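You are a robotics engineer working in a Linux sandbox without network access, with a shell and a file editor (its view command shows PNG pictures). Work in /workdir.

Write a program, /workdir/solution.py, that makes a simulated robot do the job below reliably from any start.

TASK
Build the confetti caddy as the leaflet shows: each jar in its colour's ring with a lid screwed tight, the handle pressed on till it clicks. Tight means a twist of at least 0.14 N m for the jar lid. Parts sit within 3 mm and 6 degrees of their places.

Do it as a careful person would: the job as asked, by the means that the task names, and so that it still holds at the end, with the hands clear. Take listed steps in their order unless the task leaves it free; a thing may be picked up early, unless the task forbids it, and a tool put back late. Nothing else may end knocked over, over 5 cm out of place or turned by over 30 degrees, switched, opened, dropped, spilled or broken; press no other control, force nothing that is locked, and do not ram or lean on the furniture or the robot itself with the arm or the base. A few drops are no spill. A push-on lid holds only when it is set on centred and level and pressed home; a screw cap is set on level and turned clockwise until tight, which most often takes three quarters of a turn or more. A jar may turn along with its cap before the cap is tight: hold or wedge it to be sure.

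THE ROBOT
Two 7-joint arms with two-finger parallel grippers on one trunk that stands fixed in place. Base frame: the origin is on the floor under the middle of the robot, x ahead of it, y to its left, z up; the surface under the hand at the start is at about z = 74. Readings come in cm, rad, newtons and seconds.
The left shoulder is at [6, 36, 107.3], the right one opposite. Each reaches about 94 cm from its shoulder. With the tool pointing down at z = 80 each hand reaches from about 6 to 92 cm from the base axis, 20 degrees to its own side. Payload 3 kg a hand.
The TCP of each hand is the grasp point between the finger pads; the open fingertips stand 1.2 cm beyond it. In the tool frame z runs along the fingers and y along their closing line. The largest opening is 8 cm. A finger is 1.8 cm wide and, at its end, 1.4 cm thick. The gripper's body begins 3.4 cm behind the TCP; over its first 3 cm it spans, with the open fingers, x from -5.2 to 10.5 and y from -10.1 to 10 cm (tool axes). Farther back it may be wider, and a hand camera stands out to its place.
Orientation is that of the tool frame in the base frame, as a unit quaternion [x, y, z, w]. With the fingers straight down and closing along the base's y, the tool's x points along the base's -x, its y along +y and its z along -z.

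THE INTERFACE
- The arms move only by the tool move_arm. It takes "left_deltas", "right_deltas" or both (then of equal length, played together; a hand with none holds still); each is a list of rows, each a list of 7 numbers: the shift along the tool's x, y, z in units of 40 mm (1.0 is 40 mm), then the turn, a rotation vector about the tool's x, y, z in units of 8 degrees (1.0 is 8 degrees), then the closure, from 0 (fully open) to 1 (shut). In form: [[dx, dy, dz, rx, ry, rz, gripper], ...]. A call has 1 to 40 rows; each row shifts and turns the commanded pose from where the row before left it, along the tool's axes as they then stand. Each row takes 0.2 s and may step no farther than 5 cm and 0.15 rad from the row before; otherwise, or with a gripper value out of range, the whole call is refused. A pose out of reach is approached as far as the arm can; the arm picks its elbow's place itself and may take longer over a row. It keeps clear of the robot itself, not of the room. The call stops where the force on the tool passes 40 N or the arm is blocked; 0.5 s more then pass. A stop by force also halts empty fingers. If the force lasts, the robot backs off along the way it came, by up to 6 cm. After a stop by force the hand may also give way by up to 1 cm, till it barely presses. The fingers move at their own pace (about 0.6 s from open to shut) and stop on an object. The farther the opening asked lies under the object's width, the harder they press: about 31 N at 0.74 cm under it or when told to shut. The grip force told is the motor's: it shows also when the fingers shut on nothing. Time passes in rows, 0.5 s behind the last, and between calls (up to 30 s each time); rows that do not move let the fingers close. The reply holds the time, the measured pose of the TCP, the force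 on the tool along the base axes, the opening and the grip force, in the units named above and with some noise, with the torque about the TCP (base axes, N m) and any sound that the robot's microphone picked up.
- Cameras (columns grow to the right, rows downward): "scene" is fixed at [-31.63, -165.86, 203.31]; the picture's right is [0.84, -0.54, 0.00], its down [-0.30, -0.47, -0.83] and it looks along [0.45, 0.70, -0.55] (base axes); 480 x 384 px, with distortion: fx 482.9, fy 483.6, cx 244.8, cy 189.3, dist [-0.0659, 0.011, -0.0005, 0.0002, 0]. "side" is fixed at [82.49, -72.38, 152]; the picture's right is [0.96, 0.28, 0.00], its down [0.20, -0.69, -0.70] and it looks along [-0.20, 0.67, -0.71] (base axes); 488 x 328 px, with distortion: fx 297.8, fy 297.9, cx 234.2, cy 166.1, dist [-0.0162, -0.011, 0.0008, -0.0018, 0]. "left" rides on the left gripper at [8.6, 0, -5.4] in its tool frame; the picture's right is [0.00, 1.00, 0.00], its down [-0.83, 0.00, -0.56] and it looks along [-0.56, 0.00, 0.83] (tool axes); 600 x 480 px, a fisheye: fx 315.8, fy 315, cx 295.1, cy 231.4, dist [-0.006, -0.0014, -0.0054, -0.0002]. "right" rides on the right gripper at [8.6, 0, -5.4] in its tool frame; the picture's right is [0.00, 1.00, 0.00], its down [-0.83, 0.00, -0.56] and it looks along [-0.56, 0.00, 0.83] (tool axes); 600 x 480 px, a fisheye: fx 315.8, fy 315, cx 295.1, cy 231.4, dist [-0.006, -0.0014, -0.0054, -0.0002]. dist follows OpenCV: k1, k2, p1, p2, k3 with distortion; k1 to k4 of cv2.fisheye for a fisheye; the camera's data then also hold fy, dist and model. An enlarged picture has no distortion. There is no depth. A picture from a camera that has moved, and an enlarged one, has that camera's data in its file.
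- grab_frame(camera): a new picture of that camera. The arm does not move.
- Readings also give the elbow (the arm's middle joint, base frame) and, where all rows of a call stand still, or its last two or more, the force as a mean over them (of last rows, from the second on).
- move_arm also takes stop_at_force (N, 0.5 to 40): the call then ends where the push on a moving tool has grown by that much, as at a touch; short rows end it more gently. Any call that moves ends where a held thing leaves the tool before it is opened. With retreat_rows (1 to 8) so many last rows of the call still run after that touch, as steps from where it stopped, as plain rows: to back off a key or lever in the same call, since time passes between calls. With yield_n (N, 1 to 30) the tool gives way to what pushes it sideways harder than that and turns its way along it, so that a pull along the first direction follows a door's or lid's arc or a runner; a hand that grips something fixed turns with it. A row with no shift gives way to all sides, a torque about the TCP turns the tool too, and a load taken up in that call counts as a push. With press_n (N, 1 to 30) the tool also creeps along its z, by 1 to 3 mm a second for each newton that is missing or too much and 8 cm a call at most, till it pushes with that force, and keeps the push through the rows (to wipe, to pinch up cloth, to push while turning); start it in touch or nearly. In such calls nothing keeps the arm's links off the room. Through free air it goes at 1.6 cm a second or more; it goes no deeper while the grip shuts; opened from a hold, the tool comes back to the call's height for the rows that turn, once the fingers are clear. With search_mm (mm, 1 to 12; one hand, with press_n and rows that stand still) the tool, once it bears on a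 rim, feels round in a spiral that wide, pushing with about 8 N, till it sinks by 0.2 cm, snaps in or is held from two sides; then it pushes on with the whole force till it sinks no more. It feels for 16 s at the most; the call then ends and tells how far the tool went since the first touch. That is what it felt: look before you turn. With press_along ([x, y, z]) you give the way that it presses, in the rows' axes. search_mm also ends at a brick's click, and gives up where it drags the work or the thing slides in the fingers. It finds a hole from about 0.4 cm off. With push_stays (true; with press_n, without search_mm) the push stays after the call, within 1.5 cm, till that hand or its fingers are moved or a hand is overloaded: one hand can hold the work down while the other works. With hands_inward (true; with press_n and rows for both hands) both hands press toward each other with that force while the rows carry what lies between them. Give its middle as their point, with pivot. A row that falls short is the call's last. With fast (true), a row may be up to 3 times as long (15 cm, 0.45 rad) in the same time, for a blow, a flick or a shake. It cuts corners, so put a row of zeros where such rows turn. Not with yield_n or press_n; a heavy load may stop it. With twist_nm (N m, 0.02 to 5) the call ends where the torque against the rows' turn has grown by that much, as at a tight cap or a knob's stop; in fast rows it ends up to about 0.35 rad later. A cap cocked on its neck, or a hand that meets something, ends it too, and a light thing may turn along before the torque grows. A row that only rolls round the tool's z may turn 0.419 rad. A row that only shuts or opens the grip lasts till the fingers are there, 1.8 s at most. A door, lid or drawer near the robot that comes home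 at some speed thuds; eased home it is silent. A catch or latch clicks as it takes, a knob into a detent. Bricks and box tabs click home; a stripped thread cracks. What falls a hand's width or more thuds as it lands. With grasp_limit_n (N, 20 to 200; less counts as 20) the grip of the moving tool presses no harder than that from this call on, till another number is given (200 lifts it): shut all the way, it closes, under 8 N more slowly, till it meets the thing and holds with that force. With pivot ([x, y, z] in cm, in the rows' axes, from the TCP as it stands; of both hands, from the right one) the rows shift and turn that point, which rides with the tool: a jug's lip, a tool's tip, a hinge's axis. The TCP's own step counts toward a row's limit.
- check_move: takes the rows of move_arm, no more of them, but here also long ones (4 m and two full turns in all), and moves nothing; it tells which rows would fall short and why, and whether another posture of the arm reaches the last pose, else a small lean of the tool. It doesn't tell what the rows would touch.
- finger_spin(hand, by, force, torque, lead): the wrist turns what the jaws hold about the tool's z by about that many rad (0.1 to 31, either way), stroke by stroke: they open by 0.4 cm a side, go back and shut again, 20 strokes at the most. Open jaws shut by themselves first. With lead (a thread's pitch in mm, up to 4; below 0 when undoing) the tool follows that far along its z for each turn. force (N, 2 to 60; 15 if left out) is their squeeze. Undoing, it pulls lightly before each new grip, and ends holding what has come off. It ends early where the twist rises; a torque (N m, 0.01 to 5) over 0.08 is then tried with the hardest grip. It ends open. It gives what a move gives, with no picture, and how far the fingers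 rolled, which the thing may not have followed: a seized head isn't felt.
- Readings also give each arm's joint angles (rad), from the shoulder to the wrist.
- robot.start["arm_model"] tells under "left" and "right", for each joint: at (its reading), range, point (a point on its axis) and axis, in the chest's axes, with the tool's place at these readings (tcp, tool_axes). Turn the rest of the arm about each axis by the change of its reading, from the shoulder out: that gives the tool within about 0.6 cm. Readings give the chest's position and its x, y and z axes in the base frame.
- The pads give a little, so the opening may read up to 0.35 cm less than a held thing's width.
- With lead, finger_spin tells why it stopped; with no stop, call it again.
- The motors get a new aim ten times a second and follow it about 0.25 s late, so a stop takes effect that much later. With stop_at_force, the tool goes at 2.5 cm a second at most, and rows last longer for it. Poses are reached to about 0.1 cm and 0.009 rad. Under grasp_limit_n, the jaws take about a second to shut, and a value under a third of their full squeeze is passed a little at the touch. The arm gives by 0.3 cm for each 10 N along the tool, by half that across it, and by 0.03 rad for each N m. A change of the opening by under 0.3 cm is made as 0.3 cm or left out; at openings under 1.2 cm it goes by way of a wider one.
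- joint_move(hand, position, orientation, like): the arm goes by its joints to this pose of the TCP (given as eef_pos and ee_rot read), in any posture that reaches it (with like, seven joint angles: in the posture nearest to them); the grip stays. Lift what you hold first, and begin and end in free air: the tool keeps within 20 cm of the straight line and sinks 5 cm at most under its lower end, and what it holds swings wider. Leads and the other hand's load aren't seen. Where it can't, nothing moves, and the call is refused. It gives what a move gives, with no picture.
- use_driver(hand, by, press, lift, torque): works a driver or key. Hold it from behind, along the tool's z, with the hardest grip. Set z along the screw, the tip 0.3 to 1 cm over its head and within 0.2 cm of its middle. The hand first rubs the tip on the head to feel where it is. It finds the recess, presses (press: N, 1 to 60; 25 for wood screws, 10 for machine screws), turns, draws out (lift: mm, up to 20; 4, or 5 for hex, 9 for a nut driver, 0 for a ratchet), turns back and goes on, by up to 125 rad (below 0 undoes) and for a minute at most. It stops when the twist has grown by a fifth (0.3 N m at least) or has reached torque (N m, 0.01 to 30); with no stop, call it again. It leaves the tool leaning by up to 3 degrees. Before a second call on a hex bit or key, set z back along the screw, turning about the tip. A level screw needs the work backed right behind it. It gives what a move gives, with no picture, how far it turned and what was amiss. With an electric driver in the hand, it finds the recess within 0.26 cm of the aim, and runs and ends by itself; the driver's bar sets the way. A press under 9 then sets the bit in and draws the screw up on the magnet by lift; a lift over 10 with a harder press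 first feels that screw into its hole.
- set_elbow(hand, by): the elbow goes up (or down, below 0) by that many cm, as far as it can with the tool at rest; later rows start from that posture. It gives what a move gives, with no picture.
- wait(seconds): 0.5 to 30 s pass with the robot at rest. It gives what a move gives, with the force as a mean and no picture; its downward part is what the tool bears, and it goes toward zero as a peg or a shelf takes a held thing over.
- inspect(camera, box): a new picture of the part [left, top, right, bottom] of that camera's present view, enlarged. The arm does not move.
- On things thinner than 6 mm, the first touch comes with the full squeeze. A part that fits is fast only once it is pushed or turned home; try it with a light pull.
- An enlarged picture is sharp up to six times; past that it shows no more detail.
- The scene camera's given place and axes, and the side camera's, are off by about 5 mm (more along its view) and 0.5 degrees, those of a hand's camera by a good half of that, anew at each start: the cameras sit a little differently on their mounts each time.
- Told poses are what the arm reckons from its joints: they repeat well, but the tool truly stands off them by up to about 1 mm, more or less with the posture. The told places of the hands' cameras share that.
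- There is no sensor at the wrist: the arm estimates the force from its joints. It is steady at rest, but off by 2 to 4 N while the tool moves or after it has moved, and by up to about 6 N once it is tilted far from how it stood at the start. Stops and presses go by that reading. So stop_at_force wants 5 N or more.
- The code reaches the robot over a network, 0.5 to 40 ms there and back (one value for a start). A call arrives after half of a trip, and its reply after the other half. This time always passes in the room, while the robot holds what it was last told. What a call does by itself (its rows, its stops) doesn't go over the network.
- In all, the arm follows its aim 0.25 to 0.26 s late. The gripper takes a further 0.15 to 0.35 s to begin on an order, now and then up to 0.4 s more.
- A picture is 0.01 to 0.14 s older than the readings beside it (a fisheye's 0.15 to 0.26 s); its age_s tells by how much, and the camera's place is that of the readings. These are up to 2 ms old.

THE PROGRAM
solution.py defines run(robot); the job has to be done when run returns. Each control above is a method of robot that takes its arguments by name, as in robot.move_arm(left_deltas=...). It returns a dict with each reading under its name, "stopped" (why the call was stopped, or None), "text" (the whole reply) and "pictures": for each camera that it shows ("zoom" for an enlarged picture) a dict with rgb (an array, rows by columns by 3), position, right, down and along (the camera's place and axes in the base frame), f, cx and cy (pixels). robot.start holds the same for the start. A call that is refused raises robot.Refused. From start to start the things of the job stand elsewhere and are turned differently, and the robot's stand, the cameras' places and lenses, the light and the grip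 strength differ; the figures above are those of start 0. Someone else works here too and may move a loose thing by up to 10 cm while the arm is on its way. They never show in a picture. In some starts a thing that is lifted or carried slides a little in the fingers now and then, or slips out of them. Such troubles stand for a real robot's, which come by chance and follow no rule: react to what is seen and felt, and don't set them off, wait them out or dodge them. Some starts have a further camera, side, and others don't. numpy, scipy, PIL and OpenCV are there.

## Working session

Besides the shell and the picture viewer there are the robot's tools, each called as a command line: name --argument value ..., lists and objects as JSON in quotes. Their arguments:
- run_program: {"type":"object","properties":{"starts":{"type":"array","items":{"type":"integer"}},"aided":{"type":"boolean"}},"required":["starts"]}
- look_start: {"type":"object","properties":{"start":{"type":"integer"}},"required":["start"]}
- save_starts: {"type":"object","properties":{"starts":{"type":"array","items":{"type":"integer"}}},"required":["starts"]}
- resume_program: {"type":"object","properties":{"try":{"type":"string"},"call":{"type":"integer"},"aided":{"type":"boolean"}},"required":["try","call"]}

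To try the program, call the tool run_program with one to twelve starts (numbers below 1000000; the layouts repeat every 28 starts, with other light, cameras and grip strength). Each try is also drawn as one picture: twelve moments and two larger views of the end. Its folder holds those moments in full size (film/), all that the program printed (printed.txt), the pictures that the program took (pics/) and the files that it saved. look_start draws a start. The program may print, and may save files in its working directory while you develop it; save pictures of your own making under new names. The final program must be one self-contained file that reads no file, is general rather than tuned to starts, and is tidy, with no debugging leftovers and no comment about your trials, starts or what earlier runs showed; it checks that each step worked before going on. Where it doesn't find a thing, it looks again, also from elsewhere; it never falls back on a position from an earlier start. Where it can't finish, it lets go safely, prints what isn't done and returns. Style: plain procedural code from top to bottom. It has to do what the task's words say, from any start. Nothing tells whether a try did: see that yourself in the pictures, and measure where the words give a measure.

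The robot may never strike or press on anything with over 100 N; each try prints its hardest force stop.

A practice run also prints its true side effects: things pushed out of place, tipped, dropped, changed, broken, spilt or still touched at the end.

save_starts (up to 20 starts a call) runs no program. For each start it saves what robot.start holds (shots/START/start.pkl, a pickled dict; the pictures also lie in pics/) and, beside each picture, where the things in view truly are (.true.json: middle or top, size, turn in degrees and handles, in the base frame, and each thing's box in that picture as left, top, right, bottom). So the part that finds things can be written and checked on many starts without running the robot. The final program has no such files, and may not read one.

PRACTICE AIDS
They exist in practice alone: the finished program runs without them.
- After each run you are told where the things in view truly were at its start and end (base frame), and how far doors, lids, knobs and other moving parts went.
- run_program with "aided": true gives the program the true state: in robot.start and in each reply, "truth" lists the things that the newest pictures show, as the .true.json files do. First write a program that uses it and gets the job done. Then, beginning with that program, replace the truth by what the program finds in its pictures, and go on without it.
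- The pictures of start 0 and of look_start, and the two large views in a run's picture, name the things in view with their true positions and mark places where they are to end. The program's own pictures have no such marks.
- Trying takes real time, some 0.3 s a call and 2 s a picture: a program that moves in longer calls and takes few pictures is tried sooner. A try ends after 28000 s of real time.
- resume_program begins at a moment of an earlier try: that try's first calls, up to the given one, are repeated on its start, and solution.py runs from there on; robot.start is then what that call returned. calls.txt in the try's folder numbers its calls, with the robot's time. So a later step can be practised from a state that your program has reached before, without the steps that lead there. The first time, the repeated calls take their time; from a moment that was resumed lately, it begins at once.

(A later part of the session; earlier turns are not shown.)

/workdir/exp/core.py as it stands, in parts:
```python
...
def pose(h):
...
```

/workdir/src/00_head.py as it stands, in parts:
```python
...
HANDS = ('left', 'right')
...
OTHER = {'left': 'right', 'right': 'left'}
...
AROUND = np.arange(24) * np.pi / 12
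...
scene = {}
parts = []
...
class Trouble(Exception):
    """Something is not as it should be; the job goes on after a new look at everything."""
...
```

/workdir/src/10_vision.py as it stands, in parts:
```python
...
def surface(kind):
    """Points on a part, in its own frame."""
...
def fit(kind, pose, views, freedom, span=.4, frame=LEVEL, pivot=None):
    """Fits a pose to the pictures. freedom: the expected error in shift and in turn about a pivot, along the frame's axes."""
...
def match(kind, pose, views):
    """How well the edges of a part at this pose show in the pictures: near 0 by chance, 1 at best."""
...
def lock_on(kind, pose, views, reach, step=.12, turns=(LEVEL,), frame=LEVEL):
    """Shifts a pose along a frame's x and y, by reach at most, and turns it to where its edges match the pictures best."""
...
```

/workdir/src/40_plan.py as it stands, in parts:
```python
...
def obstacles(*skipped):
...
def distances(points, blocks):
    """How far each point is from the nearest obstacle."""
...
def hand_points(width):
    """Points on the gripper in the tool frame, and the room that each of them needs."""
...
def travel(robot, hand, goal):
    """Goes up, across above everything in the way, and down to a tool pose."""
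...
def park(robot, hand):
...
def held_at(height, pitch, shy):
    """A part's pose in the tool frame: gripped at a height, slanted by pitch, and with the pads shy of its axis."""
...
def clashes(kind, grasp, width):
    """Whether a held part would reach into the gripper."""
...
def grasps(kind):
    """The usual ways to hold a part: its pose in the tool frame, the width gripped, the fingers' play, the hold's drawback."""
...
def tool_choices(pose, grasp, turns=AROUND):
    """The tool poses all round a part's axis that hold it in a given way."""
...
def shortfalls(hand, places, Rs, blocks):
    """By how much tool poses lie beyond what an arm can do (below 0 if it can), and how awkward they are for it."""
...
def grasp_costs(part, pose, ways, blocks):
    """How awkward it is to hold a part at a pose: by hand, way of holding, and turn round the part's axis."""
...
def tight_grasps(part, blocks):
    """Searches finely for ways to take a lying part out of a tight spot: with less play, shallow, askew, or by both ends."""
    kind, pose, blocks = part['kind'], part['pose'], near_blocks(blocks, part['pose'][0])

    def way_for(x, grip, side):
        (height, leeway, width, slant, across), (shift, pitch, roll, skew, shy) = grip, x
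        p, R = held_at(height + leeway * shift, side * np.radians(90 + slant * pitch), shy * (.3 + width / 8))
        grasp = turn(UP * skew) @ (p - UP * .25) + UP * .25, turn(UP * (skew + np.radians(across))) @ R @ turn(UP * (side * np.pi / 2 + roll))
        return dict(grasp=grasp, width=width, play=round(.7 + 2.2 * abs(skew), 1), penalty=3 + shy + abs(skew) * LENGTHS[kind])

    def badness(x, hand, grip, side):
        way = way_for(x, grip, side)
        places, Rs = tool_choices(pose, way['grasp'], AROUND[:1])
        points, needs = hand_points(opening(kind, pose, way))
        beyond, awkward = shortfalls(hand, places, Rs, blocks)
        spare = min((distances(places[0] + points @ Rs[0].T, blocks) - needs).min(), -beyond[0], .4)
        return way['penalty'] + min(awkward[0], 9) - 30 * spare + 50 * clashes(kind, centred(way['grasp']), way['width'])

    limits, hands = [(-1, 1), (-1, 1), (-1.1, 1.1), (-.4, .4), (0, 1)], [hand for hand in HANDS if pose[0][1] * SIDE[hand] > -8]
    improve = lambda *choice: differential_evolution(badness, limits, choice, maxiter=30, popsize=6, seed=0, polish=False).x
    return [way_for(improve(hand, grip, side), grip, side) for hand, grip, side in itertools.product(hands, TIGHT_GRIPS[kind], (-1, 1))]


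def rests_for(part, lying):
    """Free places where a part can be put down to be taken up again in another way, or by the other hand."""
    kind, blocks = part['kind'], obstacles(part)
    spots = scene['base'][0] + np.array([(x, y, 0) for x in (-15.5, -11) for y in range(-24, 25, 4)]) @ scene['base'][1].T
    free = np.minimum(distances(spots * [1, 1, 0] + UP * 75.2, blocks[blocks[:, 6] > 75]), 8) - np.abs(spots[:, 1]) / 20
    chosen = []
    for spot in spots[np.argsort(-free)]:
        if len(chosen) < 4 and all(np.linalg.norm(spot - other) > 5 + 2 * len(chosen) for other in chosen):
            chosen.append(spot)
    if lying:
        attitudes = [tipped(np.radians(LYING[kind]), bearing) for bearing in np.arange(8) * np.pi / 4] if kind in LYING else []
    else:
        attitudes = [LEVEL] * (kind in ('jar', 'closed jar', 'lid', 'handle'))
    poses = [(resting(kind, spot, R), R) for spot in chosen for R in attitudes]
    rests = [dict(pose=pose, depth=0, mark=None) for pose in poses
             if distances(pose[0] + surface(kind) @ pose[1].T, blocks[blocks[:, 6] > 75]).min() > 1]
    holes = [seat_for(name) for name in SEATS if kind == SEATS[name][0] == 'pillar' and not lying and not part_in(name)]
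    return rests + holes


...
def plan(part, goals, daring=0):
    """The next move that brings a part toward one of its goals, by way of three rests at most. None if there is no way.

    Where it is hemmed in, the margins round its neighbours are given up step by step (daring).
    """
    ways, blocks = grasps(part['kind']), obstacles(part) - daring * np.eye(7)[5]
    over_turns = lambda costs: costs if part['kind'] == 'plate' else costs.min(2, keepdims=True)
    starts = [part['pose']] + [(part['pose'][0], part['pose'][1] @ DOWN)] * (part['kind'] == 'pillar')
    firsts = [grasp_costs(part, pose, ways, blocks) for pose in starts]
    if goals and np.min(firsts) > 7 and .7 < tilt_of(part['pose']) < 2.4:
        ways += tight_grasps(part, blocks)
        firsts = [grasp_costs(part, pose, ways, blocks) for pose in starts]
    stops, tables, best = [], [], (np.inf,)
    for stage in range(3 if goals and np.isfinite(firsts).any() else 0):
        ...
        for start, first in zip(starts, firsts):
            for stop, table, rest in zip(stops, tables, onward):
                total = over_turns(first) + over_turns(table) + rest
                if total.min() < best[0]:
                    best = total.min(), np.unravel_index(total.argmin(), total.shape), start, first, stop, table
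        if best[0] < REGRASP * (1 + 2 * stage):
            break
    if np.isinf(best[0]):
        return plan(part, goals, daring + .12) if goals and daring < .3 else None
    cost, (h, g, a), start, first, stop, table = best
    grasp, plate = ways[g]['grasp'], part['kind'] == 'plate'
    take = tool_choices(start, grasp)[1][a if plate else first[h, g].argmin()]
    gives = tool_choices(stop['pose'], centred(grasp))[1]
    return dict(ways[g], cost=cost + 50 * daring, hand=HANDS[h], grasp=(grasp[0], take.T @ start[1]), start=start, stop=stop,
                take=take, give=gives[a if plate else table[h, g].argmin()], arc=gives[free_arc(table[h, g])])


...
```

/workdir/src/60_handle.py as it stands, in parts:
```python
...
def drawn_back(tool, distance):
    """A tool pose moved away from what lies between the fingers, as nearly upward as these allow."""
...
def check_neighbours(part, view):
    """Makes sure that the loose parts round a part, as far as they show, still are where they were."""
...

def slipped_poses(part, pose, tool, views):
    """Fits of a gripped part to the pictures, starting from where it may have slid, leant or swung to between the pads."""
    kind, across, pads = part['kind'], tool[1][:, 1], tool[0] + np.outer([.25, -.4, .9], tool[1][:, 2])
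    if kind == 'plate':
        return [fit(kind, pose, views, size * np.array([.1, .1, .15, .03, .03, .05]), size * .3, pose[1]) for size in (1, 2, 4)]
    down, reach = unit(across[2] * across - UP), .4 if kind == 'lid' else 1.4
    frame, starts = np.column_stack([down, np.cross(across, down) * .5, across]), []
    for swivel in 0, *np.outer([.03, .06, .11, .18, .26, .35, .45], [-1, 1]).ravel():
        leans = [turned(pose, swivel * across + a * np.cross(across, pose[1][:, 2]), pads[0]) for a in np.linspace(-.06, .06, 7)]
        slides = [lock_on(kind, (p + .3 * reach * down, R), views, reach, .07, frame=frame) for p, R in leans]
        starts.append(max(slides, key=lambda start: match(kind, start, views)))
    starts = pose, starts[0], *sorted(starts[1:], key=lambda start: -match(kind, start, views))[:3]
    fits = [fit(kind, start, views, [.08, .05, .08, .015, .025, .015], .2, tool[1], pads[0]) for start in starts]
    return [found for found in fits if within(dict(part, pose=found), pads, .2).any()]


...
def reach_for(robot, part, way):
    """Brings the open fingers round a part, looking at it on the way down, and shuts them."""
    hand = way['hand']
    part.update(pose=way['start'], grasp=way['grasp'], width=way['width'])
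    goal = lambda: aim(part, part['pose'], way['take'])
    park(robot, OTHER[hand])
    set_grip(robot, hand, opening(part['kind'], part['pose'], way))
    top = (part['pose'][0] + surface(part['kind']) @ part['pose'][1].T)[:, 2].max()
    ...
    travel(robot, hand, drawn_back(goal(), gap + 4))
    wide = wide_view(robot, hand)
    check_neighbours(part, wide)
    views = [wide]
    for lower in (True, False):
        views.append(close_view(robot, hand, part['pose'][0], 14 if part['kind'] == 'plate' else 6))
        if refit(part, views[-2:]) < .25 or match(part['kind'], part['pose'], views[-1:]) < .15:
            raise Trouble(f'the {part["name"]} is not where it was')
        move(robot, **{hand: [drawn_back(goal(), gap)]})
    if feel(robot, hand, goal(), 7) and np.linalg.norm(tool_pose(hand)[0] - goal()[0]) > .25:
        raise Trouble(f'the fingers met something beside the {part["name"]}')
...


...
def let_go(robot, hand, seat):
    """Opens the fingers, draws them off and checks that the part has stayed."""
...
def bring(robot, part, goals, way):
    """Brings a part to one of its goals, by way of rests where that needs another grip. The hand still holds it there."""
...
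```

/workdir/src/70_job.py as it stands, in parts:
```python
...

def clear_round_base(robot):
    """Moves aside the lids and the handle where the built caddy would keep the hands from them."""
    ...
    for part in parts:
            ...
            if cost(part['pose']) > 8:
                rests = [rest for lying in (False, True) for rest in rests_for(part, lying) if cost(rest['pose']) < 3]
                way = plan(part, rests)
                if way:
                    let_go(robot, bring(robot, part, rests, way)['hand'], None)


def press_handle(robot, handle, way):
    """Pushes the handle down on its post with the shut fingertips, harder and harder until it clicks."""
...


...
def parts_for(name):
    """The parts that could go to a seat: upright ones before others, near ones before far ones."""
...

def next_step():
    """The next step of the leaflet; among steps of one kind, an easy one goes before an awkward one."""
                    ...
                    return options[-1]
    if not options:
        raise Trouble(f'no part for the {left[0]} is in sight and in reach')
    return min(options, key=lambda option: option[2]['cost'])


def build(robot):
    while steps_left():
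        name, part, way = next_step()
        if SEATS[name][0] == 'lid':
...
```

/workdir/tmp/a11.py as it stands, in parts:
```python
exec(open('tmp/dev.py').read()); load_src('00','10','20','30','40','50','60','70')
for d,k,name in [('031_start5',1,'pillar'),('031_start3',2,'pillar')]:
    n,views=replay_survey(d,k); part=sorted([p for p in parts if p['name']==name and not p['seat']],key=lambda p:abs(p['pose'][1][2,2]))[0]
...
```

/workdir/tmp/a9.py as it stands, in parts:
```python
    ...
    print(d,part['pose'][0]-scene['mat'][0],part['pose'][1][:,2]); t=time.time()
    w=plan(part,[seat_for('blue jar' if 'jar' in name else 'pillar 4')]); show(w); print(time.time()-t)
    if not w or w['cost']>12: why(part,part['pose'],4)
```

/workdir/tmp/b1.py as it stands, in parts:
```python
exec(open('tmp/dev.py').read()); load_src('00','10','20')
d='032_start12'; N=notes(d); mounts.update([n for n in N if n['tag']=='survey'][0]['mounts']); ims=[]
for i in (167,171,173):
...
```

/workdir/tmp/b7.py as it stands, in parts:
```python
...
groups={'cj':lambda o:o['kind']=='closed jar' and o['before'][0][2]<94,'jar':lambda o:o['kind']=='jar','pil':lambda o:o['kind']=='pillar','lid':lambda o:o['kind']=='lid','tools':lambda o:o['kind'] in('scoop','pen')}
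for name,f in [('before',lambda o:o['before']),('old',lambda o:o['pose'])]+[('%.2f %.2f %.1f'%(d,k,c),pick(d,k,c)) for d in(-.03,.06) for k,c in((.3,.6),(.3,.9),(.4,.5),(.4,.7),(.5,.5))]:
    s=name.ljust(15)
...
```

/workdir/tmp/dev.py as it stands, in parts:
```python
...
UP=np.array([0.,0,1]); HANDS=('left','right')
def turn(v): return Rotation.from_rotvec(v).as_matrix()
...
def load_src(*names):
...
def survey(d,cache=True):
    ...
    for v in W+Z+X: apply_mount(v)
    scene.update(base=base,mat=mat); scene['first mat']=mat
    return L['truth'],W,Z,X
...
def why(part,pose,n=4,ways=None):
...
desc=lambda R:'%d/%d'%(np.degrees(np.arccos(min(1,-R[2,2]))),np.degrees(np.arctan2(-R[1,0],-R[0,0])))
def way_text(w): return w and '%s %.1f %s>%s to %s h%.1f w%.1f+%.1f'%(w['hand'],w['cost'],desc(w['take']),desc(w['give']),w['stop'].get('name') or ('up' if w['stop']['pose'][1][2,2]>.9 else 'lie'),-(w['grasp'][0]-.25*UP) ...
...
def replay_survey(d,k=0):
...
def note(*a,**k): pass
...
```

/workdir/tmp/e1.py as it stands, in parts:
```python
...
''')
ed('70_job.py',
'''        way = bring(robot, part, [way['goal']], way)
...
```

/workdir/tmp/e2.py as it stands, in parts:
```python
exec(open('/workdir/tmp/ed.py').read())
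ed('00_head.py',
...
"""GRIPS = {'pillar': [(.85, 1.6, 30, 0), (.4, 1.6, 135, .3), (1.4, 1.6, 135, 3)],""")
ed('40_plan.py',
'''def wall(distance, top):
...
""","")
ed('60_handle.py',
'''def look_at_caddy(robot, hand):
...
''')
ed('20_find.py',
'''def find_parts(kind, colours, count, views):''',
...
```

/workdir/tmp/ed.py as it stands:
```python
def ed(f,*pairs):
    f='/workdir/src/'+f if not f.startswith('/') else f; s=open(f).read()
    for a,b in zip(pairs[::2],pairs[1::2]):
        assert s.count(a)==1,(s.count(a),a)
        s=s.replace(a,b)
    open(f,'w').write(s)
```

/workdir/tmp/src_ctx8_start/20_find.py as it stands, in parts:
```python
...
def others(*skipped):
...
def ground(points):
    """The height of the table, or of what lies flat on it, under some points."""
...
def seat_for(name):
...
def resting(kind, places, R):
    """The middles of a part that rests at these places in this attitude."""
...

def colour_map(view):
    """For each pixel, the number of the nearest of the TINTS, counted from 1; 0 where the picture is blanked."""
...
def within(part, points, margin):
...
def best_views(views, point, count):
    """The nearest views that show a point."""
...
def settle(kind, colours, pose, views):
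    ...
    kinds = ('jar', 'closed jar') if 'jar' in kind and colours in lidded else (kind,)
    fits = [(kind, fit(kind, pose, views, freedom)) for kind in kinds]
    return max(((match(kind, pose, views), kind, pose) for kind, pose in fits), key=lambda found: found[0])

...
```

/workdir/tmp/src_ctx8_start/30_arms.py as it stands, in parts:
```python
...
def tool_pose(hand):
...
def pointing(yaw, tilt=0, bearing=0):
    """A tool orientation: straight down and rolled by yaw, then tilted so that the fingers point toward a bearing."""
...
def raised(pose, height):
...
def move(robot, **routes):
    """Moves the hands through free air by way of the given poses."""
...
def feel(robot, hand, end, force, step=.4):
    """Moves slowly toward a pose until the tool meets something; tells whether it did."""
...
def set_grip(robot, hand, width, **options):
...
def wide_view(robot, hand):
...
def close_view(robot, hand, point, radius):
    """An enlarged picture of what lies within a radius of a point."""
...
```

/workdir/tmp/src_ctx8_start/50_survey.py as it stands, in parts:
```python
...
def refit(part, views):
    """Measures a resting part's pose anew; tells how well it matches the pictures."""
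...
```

```bash
cd /workdir && python - <<'E'
exec(open('tmp/ed.py').read())
ed('40_plan.py',"obstacles(part) - daring * np.eye(7)[5]","obstacles(part)\n    blocks[:, 5] -= daring * np.where(blocks[:, 3] == 30, 3, 1)","plan(part, goals, daring + .12) if goals and daring < .3 else None","plan(part, goals, daring + .17) if goals and daring < .3 else None")
s=open('src/40_plan.py').read()
s=s.rstrip('\n')+'''


def plan_shove(part):
    """A straight push of the shut fingertips that gets a part to where it can be gripped: (hand, start, end), or None."""
    kind, (p, R) = part['kind'], part['pose']
    blocks, body, ways = obstacles(part), p + surface(kind) @ R.T, grasps(kind)
    floor, (points, needs), pushes = body[:, 2].min(), hand_points(0), []
    for way in map(heading, AROUND):
        gaps = [distances(body + length * way, blocks[blocks[:, 6] > floor + .3]).min() for length in range(14)]
        for length in 2, 5, 9, 13:
            if min(gaps[:length + 1]) > min(gaps[0], 0) - .15 and ground(p + length * way) > floor - .5:
                pushes.append((grasp_costs(part, (p + length * way, R), ways, blocks).min() + length - min(gaps[length], 2), length, way))
    Rs = np.array([pointing(yaw, tilt, bearing) for tilt in (0, .45, .9) for bearing in AROUND[::3 if tilt else 24] for yaw in AROUND[::2]])
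    for cost, length, way in sorted(pushes, key=lambda push: push[0]):
        for aside, hand in itertools.product((0, -.6, .6), HANDS) if cost < 30 else ():
            tips = p + aside * np.cross(UP, way) + (((body - p) @ way).min() - 2) * way
            starts = tips - 1.15 * Rs[:, :, 2]
            starts[:, 2] = floor + .3 - (points @ Rs[:, 2].T).min(0)
            beyond, awkward = np.max([shortfalls(hand, starts + along * way, Rs, blocks) for along in (0, length + 1)], 0)
            for i in sorted(np.flatnonzero(beyond < 0), key=lambda i: awkward[i]):
                placed = starts[i] + points @ Rs[i].T
                if not within(part, placed, .25).any() and all((distances(placed + along * way, blocks) > needs).all()
                                                               for along in range(length + 2)):
                    return hand, (starts[i], Rs[i]), (starts[i] + (length + 1) * way, Rs[i])
    return None
'''
open('src/40_plan.py','w').write(s)
ed('70_job.py','''def press_handle(''','''def make_room(robot, part):
    """Pushes a part that cannot be gripped into the open, or else takes a loose neighbour away from it."""
    apart = lambda thing: np.linalg.norm((thing['pose'][0] - part['pose'][0])[:2])
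    shove = plan_shove(part)
    if shove:
        hand, start, end = shove
        park(robot, OTHER[hand])
        set_grip(robot, hand, 0)
        travel(robot, hand, raised(start, 8))
        look_at(robot, hand, part)
        note('shove', hand=hand, start=start, end=end)  #dbg
        if not feel(robot, hand, start, 7):
            feel(robot, hand, end, 9)
        return move(robot, **{hand: [raised(tool_pose(hand), 8)]})
    for other in sorted(others(part), key=apart):
        if not other['seat'] and apart(other) < 12:
            move_aside(robot, other, lambda rest: apart(rest) > 16)
            if apart(other) > 12:
                return


def press_handle(''','''def clear_round_base(robot):''','''def move_aside(robot, part, suits):
    """Brings a part to a rest that suits, if there is a way."""
    rests = [rest for lying in (False, True) for rest in rests_for(part, lying) if suits(rest)]
    way = plan(part, rests)
    if way:
        let_go(robot, bring(robot, part, rests, way)['hand'], None)


def clear_round_base(robot):''','''                rests = [rest for lying in (False, True) for rest in rests_for(part, lying) if cost(rest['pose']) < 3]
                way = plan(part, rests)
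                if way:
                    let_go(robot, bring(robot, part, rests, way)['hand'], None)
''','''                move_aside(robot, part, lambda rest: cost(rest['pose']) < 3)
''','''def next_step():''','def next_step(robot):',
'''    if not options:
        raise Trouble(f'no part''','''    if not options:
        for part in parts_for(left[0])[:1]:
            make_room(robot, part)
        raise Trouble(f'no part''','name, part, way = next_step()','name, part, way = next_step(robot)')
ed('60_handle.py','''    wide = wide_view(robot, hand)
    check_neighbours(part, wide)
    views = [wide]
    for lower in (True, False):
        views.append(close_view(robot, hand, part['pose'][0], 14 if part['kind'] == 'plate' else 6))
        if refit(part, views[-2:]) < .25 or match(part['kind'], part['pose'], views[-1:]) < .15:
            raise Trouble(f'the {part["name"]} is not where it was')
        move(robot, **{hand: [drawn_back(goal(), gap)]})
''','''    view = look_at(robot, hand, part)
    move(robot, **{hand: [drawn_back(goal(), gap)]})
    look_at(robot, hand, part, view)
    move(robot, **{hand: [drawn_back(goal(), gap)]})
''','''def slipped_poses(''','''def look_at(robot, hand, part, earlier=None):
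    """Measures a resting part from close by, together with an earlier picture or with a wide one that shows its neighbours."""
    if earlier is None:
        earlier = wide_view(robot, hand)
        check_neighbours(part, earlier)
    view = close_view(robot, hand, part['pose'][0], 14 if part['kind'] == 'plate' else 6)
    if refit(part, [earlier, view]) < .25 or match(part['kind'], part['pose'], [view]) < .15:
        raise Trouble(f'the {part["name"]} is not where it was')
    return view


def slipped_poses(''')
E
cat > tmp/a10.py <<'E'
exec(open('tmp/dev.py').read()); load_src('00','10','20','30','40','50','60','70')
for d,k,name in [('032_start12',3,'pillar'),('031_start3',2,'pillar'),('031_start5',1,'pillar')]:
    n,views=replay_survey(d,k); part=sorted([p for p in parts if p['name']==name and not p['seat']],key=lambda p:abs(p['pose'][1][2,2]))[0]
    if d<'032': near=best_views(views,scene['stand'][0],6); scene['stand']=fit('stand',lock_on('stand',scene['stand'],near,1,.15,turn(np.arange(-8,9)[:,None]*.03*UP)),near,[.2,.2,0,0,0,.03])
    print(d,part['pose'][0],part['pose'][1][:,2]); t=time.time()
    w=plan(part,[seat_for('pillar 4')]); print('  ',way_text(w),'%.1f s'%(time.time()-t)); t=time.time()
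    s=plan_shove(part); print('   shove',s and (s[0],s[1][0],s[2][0],desc(s[1][1])),'%.1f s'%(time.time()-t))
    if not s:
        for o in sorted(others(part),key=lambda o:np.linalg.norm((o['pose'][0]-part['pose'][0])[:2]))[:3]:
            t=time.time(); w=plan(o,[r for l in (False,True) for r in rests_for(o,l) if np.linalg.norm(r['pose'][0]-part['pose'][0])>16]); print('   aside',o['name'],way_text(w),'%.1f s'%(time.time()-t)); parts[:]=others(o)
            s=plan_shove(part); print('      then',way_text(plan(part,[seat_for('pillar 4')])),s and (s[0],s[1][0],s[2][0],desc(s[1][1])))
E
python tmp/a10.py
```

```text
032_start12 [84.615 -6.251 74.759] [0.986 0.165 0.012]
   None 57.6 s
   shove None 0.8 s
   aside pillar right 0.0 0/-14>0/0 to pillar 4 h0.8 w1.6+1.2 3.2 s
      then None None
   aside pillar left 0.0 0/0>0/0 to pillar 4 h0.8 w1.6+1.2 2.9 s
      then None None
   aside blue jar right 0.0 0/0>0/0 to up h4.3 w3.0+1.2 9.2 s
      then None None
031_start3 [56.276 40.883 75.442] [ 0.958  0.286 -0.026]
   None 26.7 s
   shove None 0.3 s
   aside scoop left 5.1 45/165>41/89 to lie h4.2 w2.1+1.2 2.3 s
      then None None
   aside handle left 0.6 11/21>11/0 to lie h2.8 w3.0+1.2 8.8 s
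      then None None
   aside pen left 6.4 45/-30>44/89 to lie h3.0 w1.2+1.2 2.8 s
      then None None
031_start5 [76.891 27.518 75.614] [0.471 0.882 0.01 ]
   None 29.4 s
   shove None 2.8 s
   aside plate None 0.2 s
      then left 8.1 21/-118>67/-149 to pillar 4 h0.4 w1.6+1.2 ('left', array([73.773, 27.872, 76.831]), array([76.773, 27.872, 76.831]), '25/-31')
   aside pillar left 7.2 59/120>29/0 to lie h0.4 w1.6+1.2 2.9 s
      then left 8.1 21/-118>67/-149 to pillar 4 h0.4 w1.6+1.2 ('left', array([73.773, 27.872, 76.831]), array([76.773, 27.872, 76.831]), '25/-31')
   aside handle left 0.0 3/-1>4/0 to lie h2.8 w3.0+1.2 4.7 s
      then left 8.1 21/-118>67/-149 to pillar 4 h0.4 w1.6+1.2 ('left', array([73.773, 27.872, 76.831]), array([76.773, 27.872, 76.831]), '25/-31')
```

```bash
cd /workdir && cat > tmp/a11.py <<'E'
exec(open('tmp/dev.py').read()); load_src('00','10','20','30','40','50','60','70')
for d,k,name in [('032_start12',3,'pillar'),('031_start3',2,'pillar'),('031_start5',1,'pillar')]:
    n,views=replay_survey(d,k); part=sorted([p for p in parts if p['name']==name and not p['seat']],key=lambda p:abs(p['pose'][1][2,2]))[0]
    if d<'032': near=best_views(views,scene['stand'][0],6); scene['stand']=fit('stand',lock_on('stand',scene['stand'],near,1,.15,turn(np.arange(-8,9)[:,None]*.03*UP)),near,[.2,.2,0,0,0,.03])
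    if d=='031_start3': parts[:]=[p for p in parts if p['kind'] not in('scoop','handle')]
    print(d,part['pose'][0],resting('pillar',*part['pose']),scene['base'][0],scene['mat'][0],scene['first mat'][0],[t for t in n['truth'] if 'pillar' in t[0]][-1:]); part['pose']=resting('pillar',*part['pose']),part['pose'][1]
    why(part,part['pose'],5)
E
python tmp/a11.py
```

```text
032_start12 [84.615 -6.251 74.759] [84.615 -6.251 74.818] [68.739 -4.395 76.601] [65.271 -3.918 74.8  ] [65.301 -3.921 74.8  ] [('wooden pillar', [84.8, -6.4, 74.8], -82.0, 90)]
   -0.20 right h0.4 w1.6+1.2 pen 0.9 tilt 15 yaw 9 beyond 0.2 spare -0.03 pt [10.7 -1.5 -4.5] obst [-0.  0.] 76.60076
   -0.57 right h0.4 w1.6+1.2 pen 1.0 tilt 33 yaw -161 beyond -1.0 spare -0.57 pt [-0.9 -2.8  1.2] obst [-3.5  0.5] 74.0
   -0.57 right h0.4 w1.6+1.2 pen 0.9 tilt 21 yaw 5 beyond -0.4 spare -0.57 pt [ 0.9 -2.8  1.2] obst [-3.5  0.5] 74.0
   -0.62 right h0.4 w1.6+1.2 pen 1.0 tilt 40 yaw -159 beyond -1.0 spare -0.62 pt [ -1.6 -10.3  -3.4] obst [-3.5  0.5] 74.8
   -1.07 left h0.4 w1.6+1.2 pen 1.0 tilt 47 yaw -155 beyond 1.0 spare -1.07 pt [ -1.6 -10.3  -3.4] obst [-3.5  0.5] 74.8
031_start3 [56.276 40.883 75.442] [56.276 40.883 75.638] [66.578 10.746 76.392] [63.039 11.408 74.8  ] [60.325 10.924 74.8  ] [('wooden pillar', [70.5, 0.7, 78.1], -158.0, 0)]
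   -0.25 left h0.4 w1.6+1.2 pen 1.0 tilt 31 yaw 16 beyond -1.0 spare -0.25 pt [0.9 2.8 1.2] obst [-13.3  35.9] 77.0
   -0.27 left h0.4 w1.6+1.2 pen 1.0 tilt 38 yaw 16 beyond -1.0 spare -0.27 pt [0.9 2.8 1.2] obst [-13.3  35.9] 77.0
   -0.28 left h0.4 w1.6+1.2 pen 1.0 tilt 46 yaw 16 beyond -1.0 spare -0.28 pt [0.9 2.8 1.2] obst [-13.3  35.9] 77.0
   -0.56 left h0.4 w1.6+1.2 pen 1.0 tilt 48 yaw 1 beyond -1.0 spare -0.56 pt [-0.9  2.8  1.2] obst [-3.5  0.7] 74.8
   -0.56 left h0.4 w1.6+1.2 pen 1.0 tilt 41 yaw 5 beyond -1.0 spare -0.56 pt [-0.9  2.8  1.2] obst [-3.5  0.7] 74.8
031_start5 [76.891 27.518 75.614] [76.891 27.518 75.614] [78.922  5.564 76.562] [75.443  5.958 74.8  ] [75.441  5.991 74.8  ] [('wooden pillar', [83.3, -4.2, 78.1], 16.0, 0)]
   -0.92 left h0.4 w1.6+1.2 pen 0.9 tilt 27 yaw -111 beyond -1.0 spare -0.92 pt [-0.9  2.1  1.2] obst [ 5.5 29.4] 76.58205
   -0.99 left h0.4 w1.6+1.2 pen 1.0 tilt 33 yaw -109 beyond -1.0 spare -0.99 pt [-0.9  2.1  1.2] obst [ 5.5 29.4] 76.58205
   -1.07 left h0.4 w1.6+1.2 pen 1.0 tilt 40 yaw -106 beyond -1.0 spare -1.07 pt [-0.9  2.1  1.2] obst [ 5.5 29.4] 76.58205
   -1.07 left h0.4 w1.6+1.2 pen 0.8 tilt 16 yaw -120 beyond -1.0 spare -1.07 pt [0.9 2.1 1.2] obst [ 5.5 29.4] 76.58205
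   -1.07 left h0.4 w1.6+1.2 pen 0.8 tilt 16 yaw 59 beyond -1.0 spare -1.07 pt [-0.9 -2.1  1.2] obst [ 5.5 29.4] 76.58205
```

```bash
cd /workdir && python - <<'E'
exec(open('tmp/ed.py').read())
ed('40_plan.py',"min(awkward[0], 9) - 30 * spare + 50","min(awkward[0], 9) - 30 * spare + 10 * (spare < 0) + 50","maxiter=30","maxiter=40",
"    blocks[:, 5] -= daring * np.where(blocks[:, 3] == 30, 3, 1)\n","    blocks[:, 5:] -= daring * np.array([1, .3])\n",
'''        for aside, hand in itertools.product((0, -.6, .6), HANDS) if cost < 30 else ():
            tips = p + aside * np.cross(UP, way) + (((body - p) @ way).min() - 2) * way
''','''        rear = body[body @ way < (body @ way).min() + .3].mean(0)
        for aside, hand in itertools.product((0, -.6, .6), HANDS) if cost < 30 else ():
            tips = rear + aside * np.cross(UP, way) - 2 * way
''')
ed('20_find.py','''    fits = [(kind, fit(kind, pose, views, freedom)) for kind in kinds]
''','''    fits = [(kind, on_ground(kind, fit(kind, pose, views, freedom))) for kind in kinds]
''','''def colour_map(view):''','''def on_ground(kind, pose):
    """A lying part that was measured a little too low is raised onto what it lies on."""
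    sunk = resting(kind, *pose)[2] - pose[0][2]
    return pose[0] + UP * sunk * (0 < sunk < .4 and abs(pose[1][2, 2]) < .7), pose[1]


def colour_map(view):''')
s=open('tmp/a10.py').read().replace("    print(d,part['pose'][0],","    part['pose']=on_ground('pillar',part['pose']); print(d,part['pose'][0],").replace("    if not s:","    if not s and not w:")
open('tmp/a10.py','w').write(s)
E
python tmp/a10.py
```

```text
032_start12 [84.615 -6.251 74.818] [0.986 0.165 0.012]
   right 29.6 15/9>14/0 to lie h0.4 w1.6+1.2 46.4 s
   shove None 0.8 s
031_start3 [56.276 40.883 75.638] [ 0.958  0.286 -0.026]
   None 28.7 s
   shove None 0.3 s
   aside scoop left 5.1 45/165>41/89 to lie h4.2 w2.1+1.2 1.7 s
      then left 40.9 31/16>29/180 to lie h0.4 w1.6+1.2 None
   aside handle left 0.6 11/21>11/0 to lie h2.8 w3.0+1.2 6.6 s
      then left 40.9 31/16>29/180 to lie h0.4 w1.6+1.2 None
   aside pen left 6.4 45/-30>44/89 to lie h3.0 w1.2+1.2 2.1 s
      then left 38.2 1/-163>0/0 to lie h0.4 w1.6+1.2 ('left', array([57.44 , 44.58 , 79.585]), array([55.887, 38.785, 79.585]), '51/76')
031_start5 [76.891 27.518 75.614] [0.471 0.882 0.01 ]
   None 29.7 s
   shove None 2.0 s
   aside plate None 0.1 s
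      then left 8.1 21/-118>67/-149 to pillar 4 h0.4 w1.6+1.2 ('left', array([73.589, 26.008, 76.257]), array([76.589, 26.008, 76.257]), '0/0')
   aside pillar left 7.2 59/120>29/0 to lie h0.4 w1.6+1.2 2.2 s
      then left 8.1 21/-118>67/-149 to pillar 4 h0.4 w1.6+1.2 ('left', array([73.589, 26.008, 76.257]), array([76.589, 26.008, 76.257]), '0/0')
   aside handle left 0.0 3/-1>4/0 to lie h2.8 w3.0+1.2 3.6 s
      then left 8.1 21/-118>67/-149 to pillar 4 h0.4 w1.6+1.2 ('left', array([73.589, 26.008, 76.257]), array([76.589, 26.008, 76.257]), '0/0')
```

```bash
cd /workdir && cat > tmp/a11.py <<'E'
exec(open('tmp/dev.py').read()); load_src('00','10','20','30','40','50','60','70')
n,views=replay_survey('032_start12',3); part=sorted([p for p in parts if p['name']=='pillar' and not p['seat']],key=lambda p:abs(p['pose'][1][2,2]))[0]
part['pose']=on_ground('pillar',part['pose'])
real=differential_evolution
def differential_evolution(f,l,args,**k):
    r=real(f,l,args,**k); print(args,r.x,'%.2f'%r.fun,r.nit); return r
T=tight_grasps(part,obstacles(part)); why(part,part['pose'],3,T)
for h in (.4,0,-.7,-1.4):
  for pitch in (90+12,90+18,90-12,90-18,-90+12,-90+18,-90-12,-90-18):
    w=dict(grasp=held_at(h,np.radians(pitch),.5),width=1.6,play=.7,penalty=0)
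    P,Rs=tool_choices(part['pose'],w['grasp']); pts,needs=hand_points(2.3); B=obstacles(part)
    a=Rs[:,2,2].argmin(); be=shortfalls('right',P,Rs,B)[0][a]; sp=distances(P[a]+pts@Rs[a].T,B)-needs
    if be<.5 and sp.min()>-.6: print(h,pitch,a,desc(Rs[a]),'%.2f %.2f'%(be,sp.min()),pts[sp.argmin()],clashes('pillar',w['grasp'],1.6))
E
python tmp/a11.py
```

```text
('left', (0, 1.5, 1.6, 45, 0), -1) [-0.716  0.59  -1.1   -0.397  0.972] 49.79 40
('left', (0, 1.5, 1.6, 45, 0), 1) [-0.994  0.24  -1.062 -0.2    0.967] 64.51 34
('left', (2.7, 0.15, 0.8, 30, 0), -1) [-0.052  0.992 -1.01  -0.071  0.964] 100.17 30
('left', (2.7, 0.15, 0.8, 30, 0), 1) [-0.156  0.96  -0.994 -0.101  0.993] 100.36 40
('left', (-2.7, 0.15, 0.8, 30, 0), -1) [-0.969  0.721 -1.1   -0.398  0.986] 48.54 40
('left', (-2.7, 0.15, 0.8, 30, 0), 1) [-0.05   0.237 -1.085 -0.311  0.999] 60.40 31
('left', (0, 0.6, 4.8, 8, 90), -1) [ 0.619  1.    -0.833 -0.388  0.948] 106.81 23
('left', (0, 0.6, 4.8, 8, 90), 1) [-0.919  0.996 -0.646 -0.394  0.959] 103.30 24
('right', (0, 1.5, 1.6, 45, 0), -1) [-0.803  0.822 -1.1   -0.4    0.995] 41.54 33
('right', (0, 1.5, 1.6, 45, 0), 1) [ 0.94   0.504 -1.099 -0.013  0.786] 69.12 30
('right', (2.7, 0.15, 0.8, 30, 0), -1) [-0.177  0.985 -1.096 -0.073  0.98 ] 73.95 37
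('right', (2.7, 0.15, 0.8, 30, 0), 1) [-0.225  0.911 -1.099 -0.033  0.976] 73.49 38
('right', (-2.7, 0.15, 0.8, 30, 0), -1) [-0.926  0.904 -1.099 -0.397  0.962] 45.26 40
('right', (-2.7, 0.15, 0.8, 30, 0), 1) [-0.898  0.3   -1.099 -0.305  0.996] 66.44 35
('right', (0, 0.6, 4.8, 8, 90), -1) [-0.974  0.994 -1.099  0.011  0.801] 144.16 24
('right', (0, 0.6, 4.8, 8, 90), 1) [-0.974  0.994 -1.099  0.011  0.801] 144.16 24
   -0.07 right h-1.5 w1.6+1.1 pen 4.9 tilt 11 yaw -2 beyond -0.5 spare -0.07 pt [ 0.9 -2.8  1.2] obst [-3.5  0.5] 74.0
   -0.15 right h-1.1 w1.6+1.6 pen 5.9 tilt 29 yaw 169 beyond -1.0 spare -0.15 pt [-0.9 -3.   1.2] obst [-3.5  0.5] 74.0
   -0.25 right h-1.2 w1.6+1.6 pen 5.9 tilt 39 yaw 169 beyond -1.0 spare -0.25 pt [-0.9  3.   1.2] obst [-3.5  0.5] 74.0
-0.7 102 0 12/9 -0.06 0.08 [ 0.9  -2.55  1.15] False
-1.4 102 0 12/9 -0.73 -0.11 [0.9  2.55 0.55] False
```

```bash
cd /workdir && python - <<'E'
exec(open('tmp/ed.py').read())
ed('40_plan.py',"(side * np.pi / 2 + roll)","((1 - side) * np.pi / 2 + roll)","(-1.1, 1.1)","(-.8, .8)")
s=open('tmp/a10.py').read().replace("[('032_start12',3,'pillar'),","[('031_start1',1,'blue jar'),('031_start10',1,'blue jar'),('032_start12',3,'pillar'),").replace("plan(part,[seat_for('pillar 4')]); print('  ',","plan(part,[seat_for('pillar 4' if name=='pillar' else name)]); print('  ',").replace("on_ground('pillar'","on_ground(part['kind']")
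open('tmp/a10.py','w').write(s)
E
python tmp/a10.py
```

```text
031_start1 [ 87.615 -21.603  77.441] [ 0.924 -0.019  0.383]
   right 19.8 27/178>8/0 to lie h-4.1 w3.8+0.7 11.3 s
   shove None 8.1 s
031_start10 [ 76.226 -21.576  76.428] [ 0.992 -0.024  0.123]
   right 22.7 21/-8>10/179 to lie h-3.6 w3.8+1.1 12.2 s
   shove None 9.7 s
032_start12 [84.615 -6.251 74.818] [0.986 0.165 0.012]
   right 25.5 14/9>14/179 to lie h-1.2 w1.6+0.7 18.0 s
   shove None 0.6 s
031_start3 [56.276 40.883 75.638] [ 0.958  0.286 -0.026]
   left 39.2 13/8>12/-179 to lie h0.6 w1.6+1.0 20.4 s
   shove None 0.2 s
031_start5 [76.891 27.518 75.614] [0.471 0.882 0.01 ]
   left 25.2 12/-4>2/0 to lie h-0.1 w4.8+1.6 11.0 s
   shove None 2.0 s
```

```bash
cd /workdir && cat mk.sh && wc -l src/*.py && ls && ls tries 2>/dev/null | tail -5
```

```text
#!/bin/bash
# mk.sh [extra files]: practice build; mk.sh final: build without the logging
if [ "$1" = final ]; then cat src/[0-7]*.py | grep -v '#dbg$' > solution.py; else cat src/*.py "$@" > solution.py; fi
python -m py_compile solution.py && wc -l solution.py
  166 src/00_head.py
  271 src/10_vision.py
  217 src/20_find.py
  135 src/30_arms.py
  277 src/40_plan.py
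  141 src/50_survey.py
  268 src/60_handle.py
  227 src/70_job.py
   45 src/90_debug.py
 1747 total
__pycache__
exp
mk.sh
pics
runs
shots
solution.py
src
start0
tmp
```

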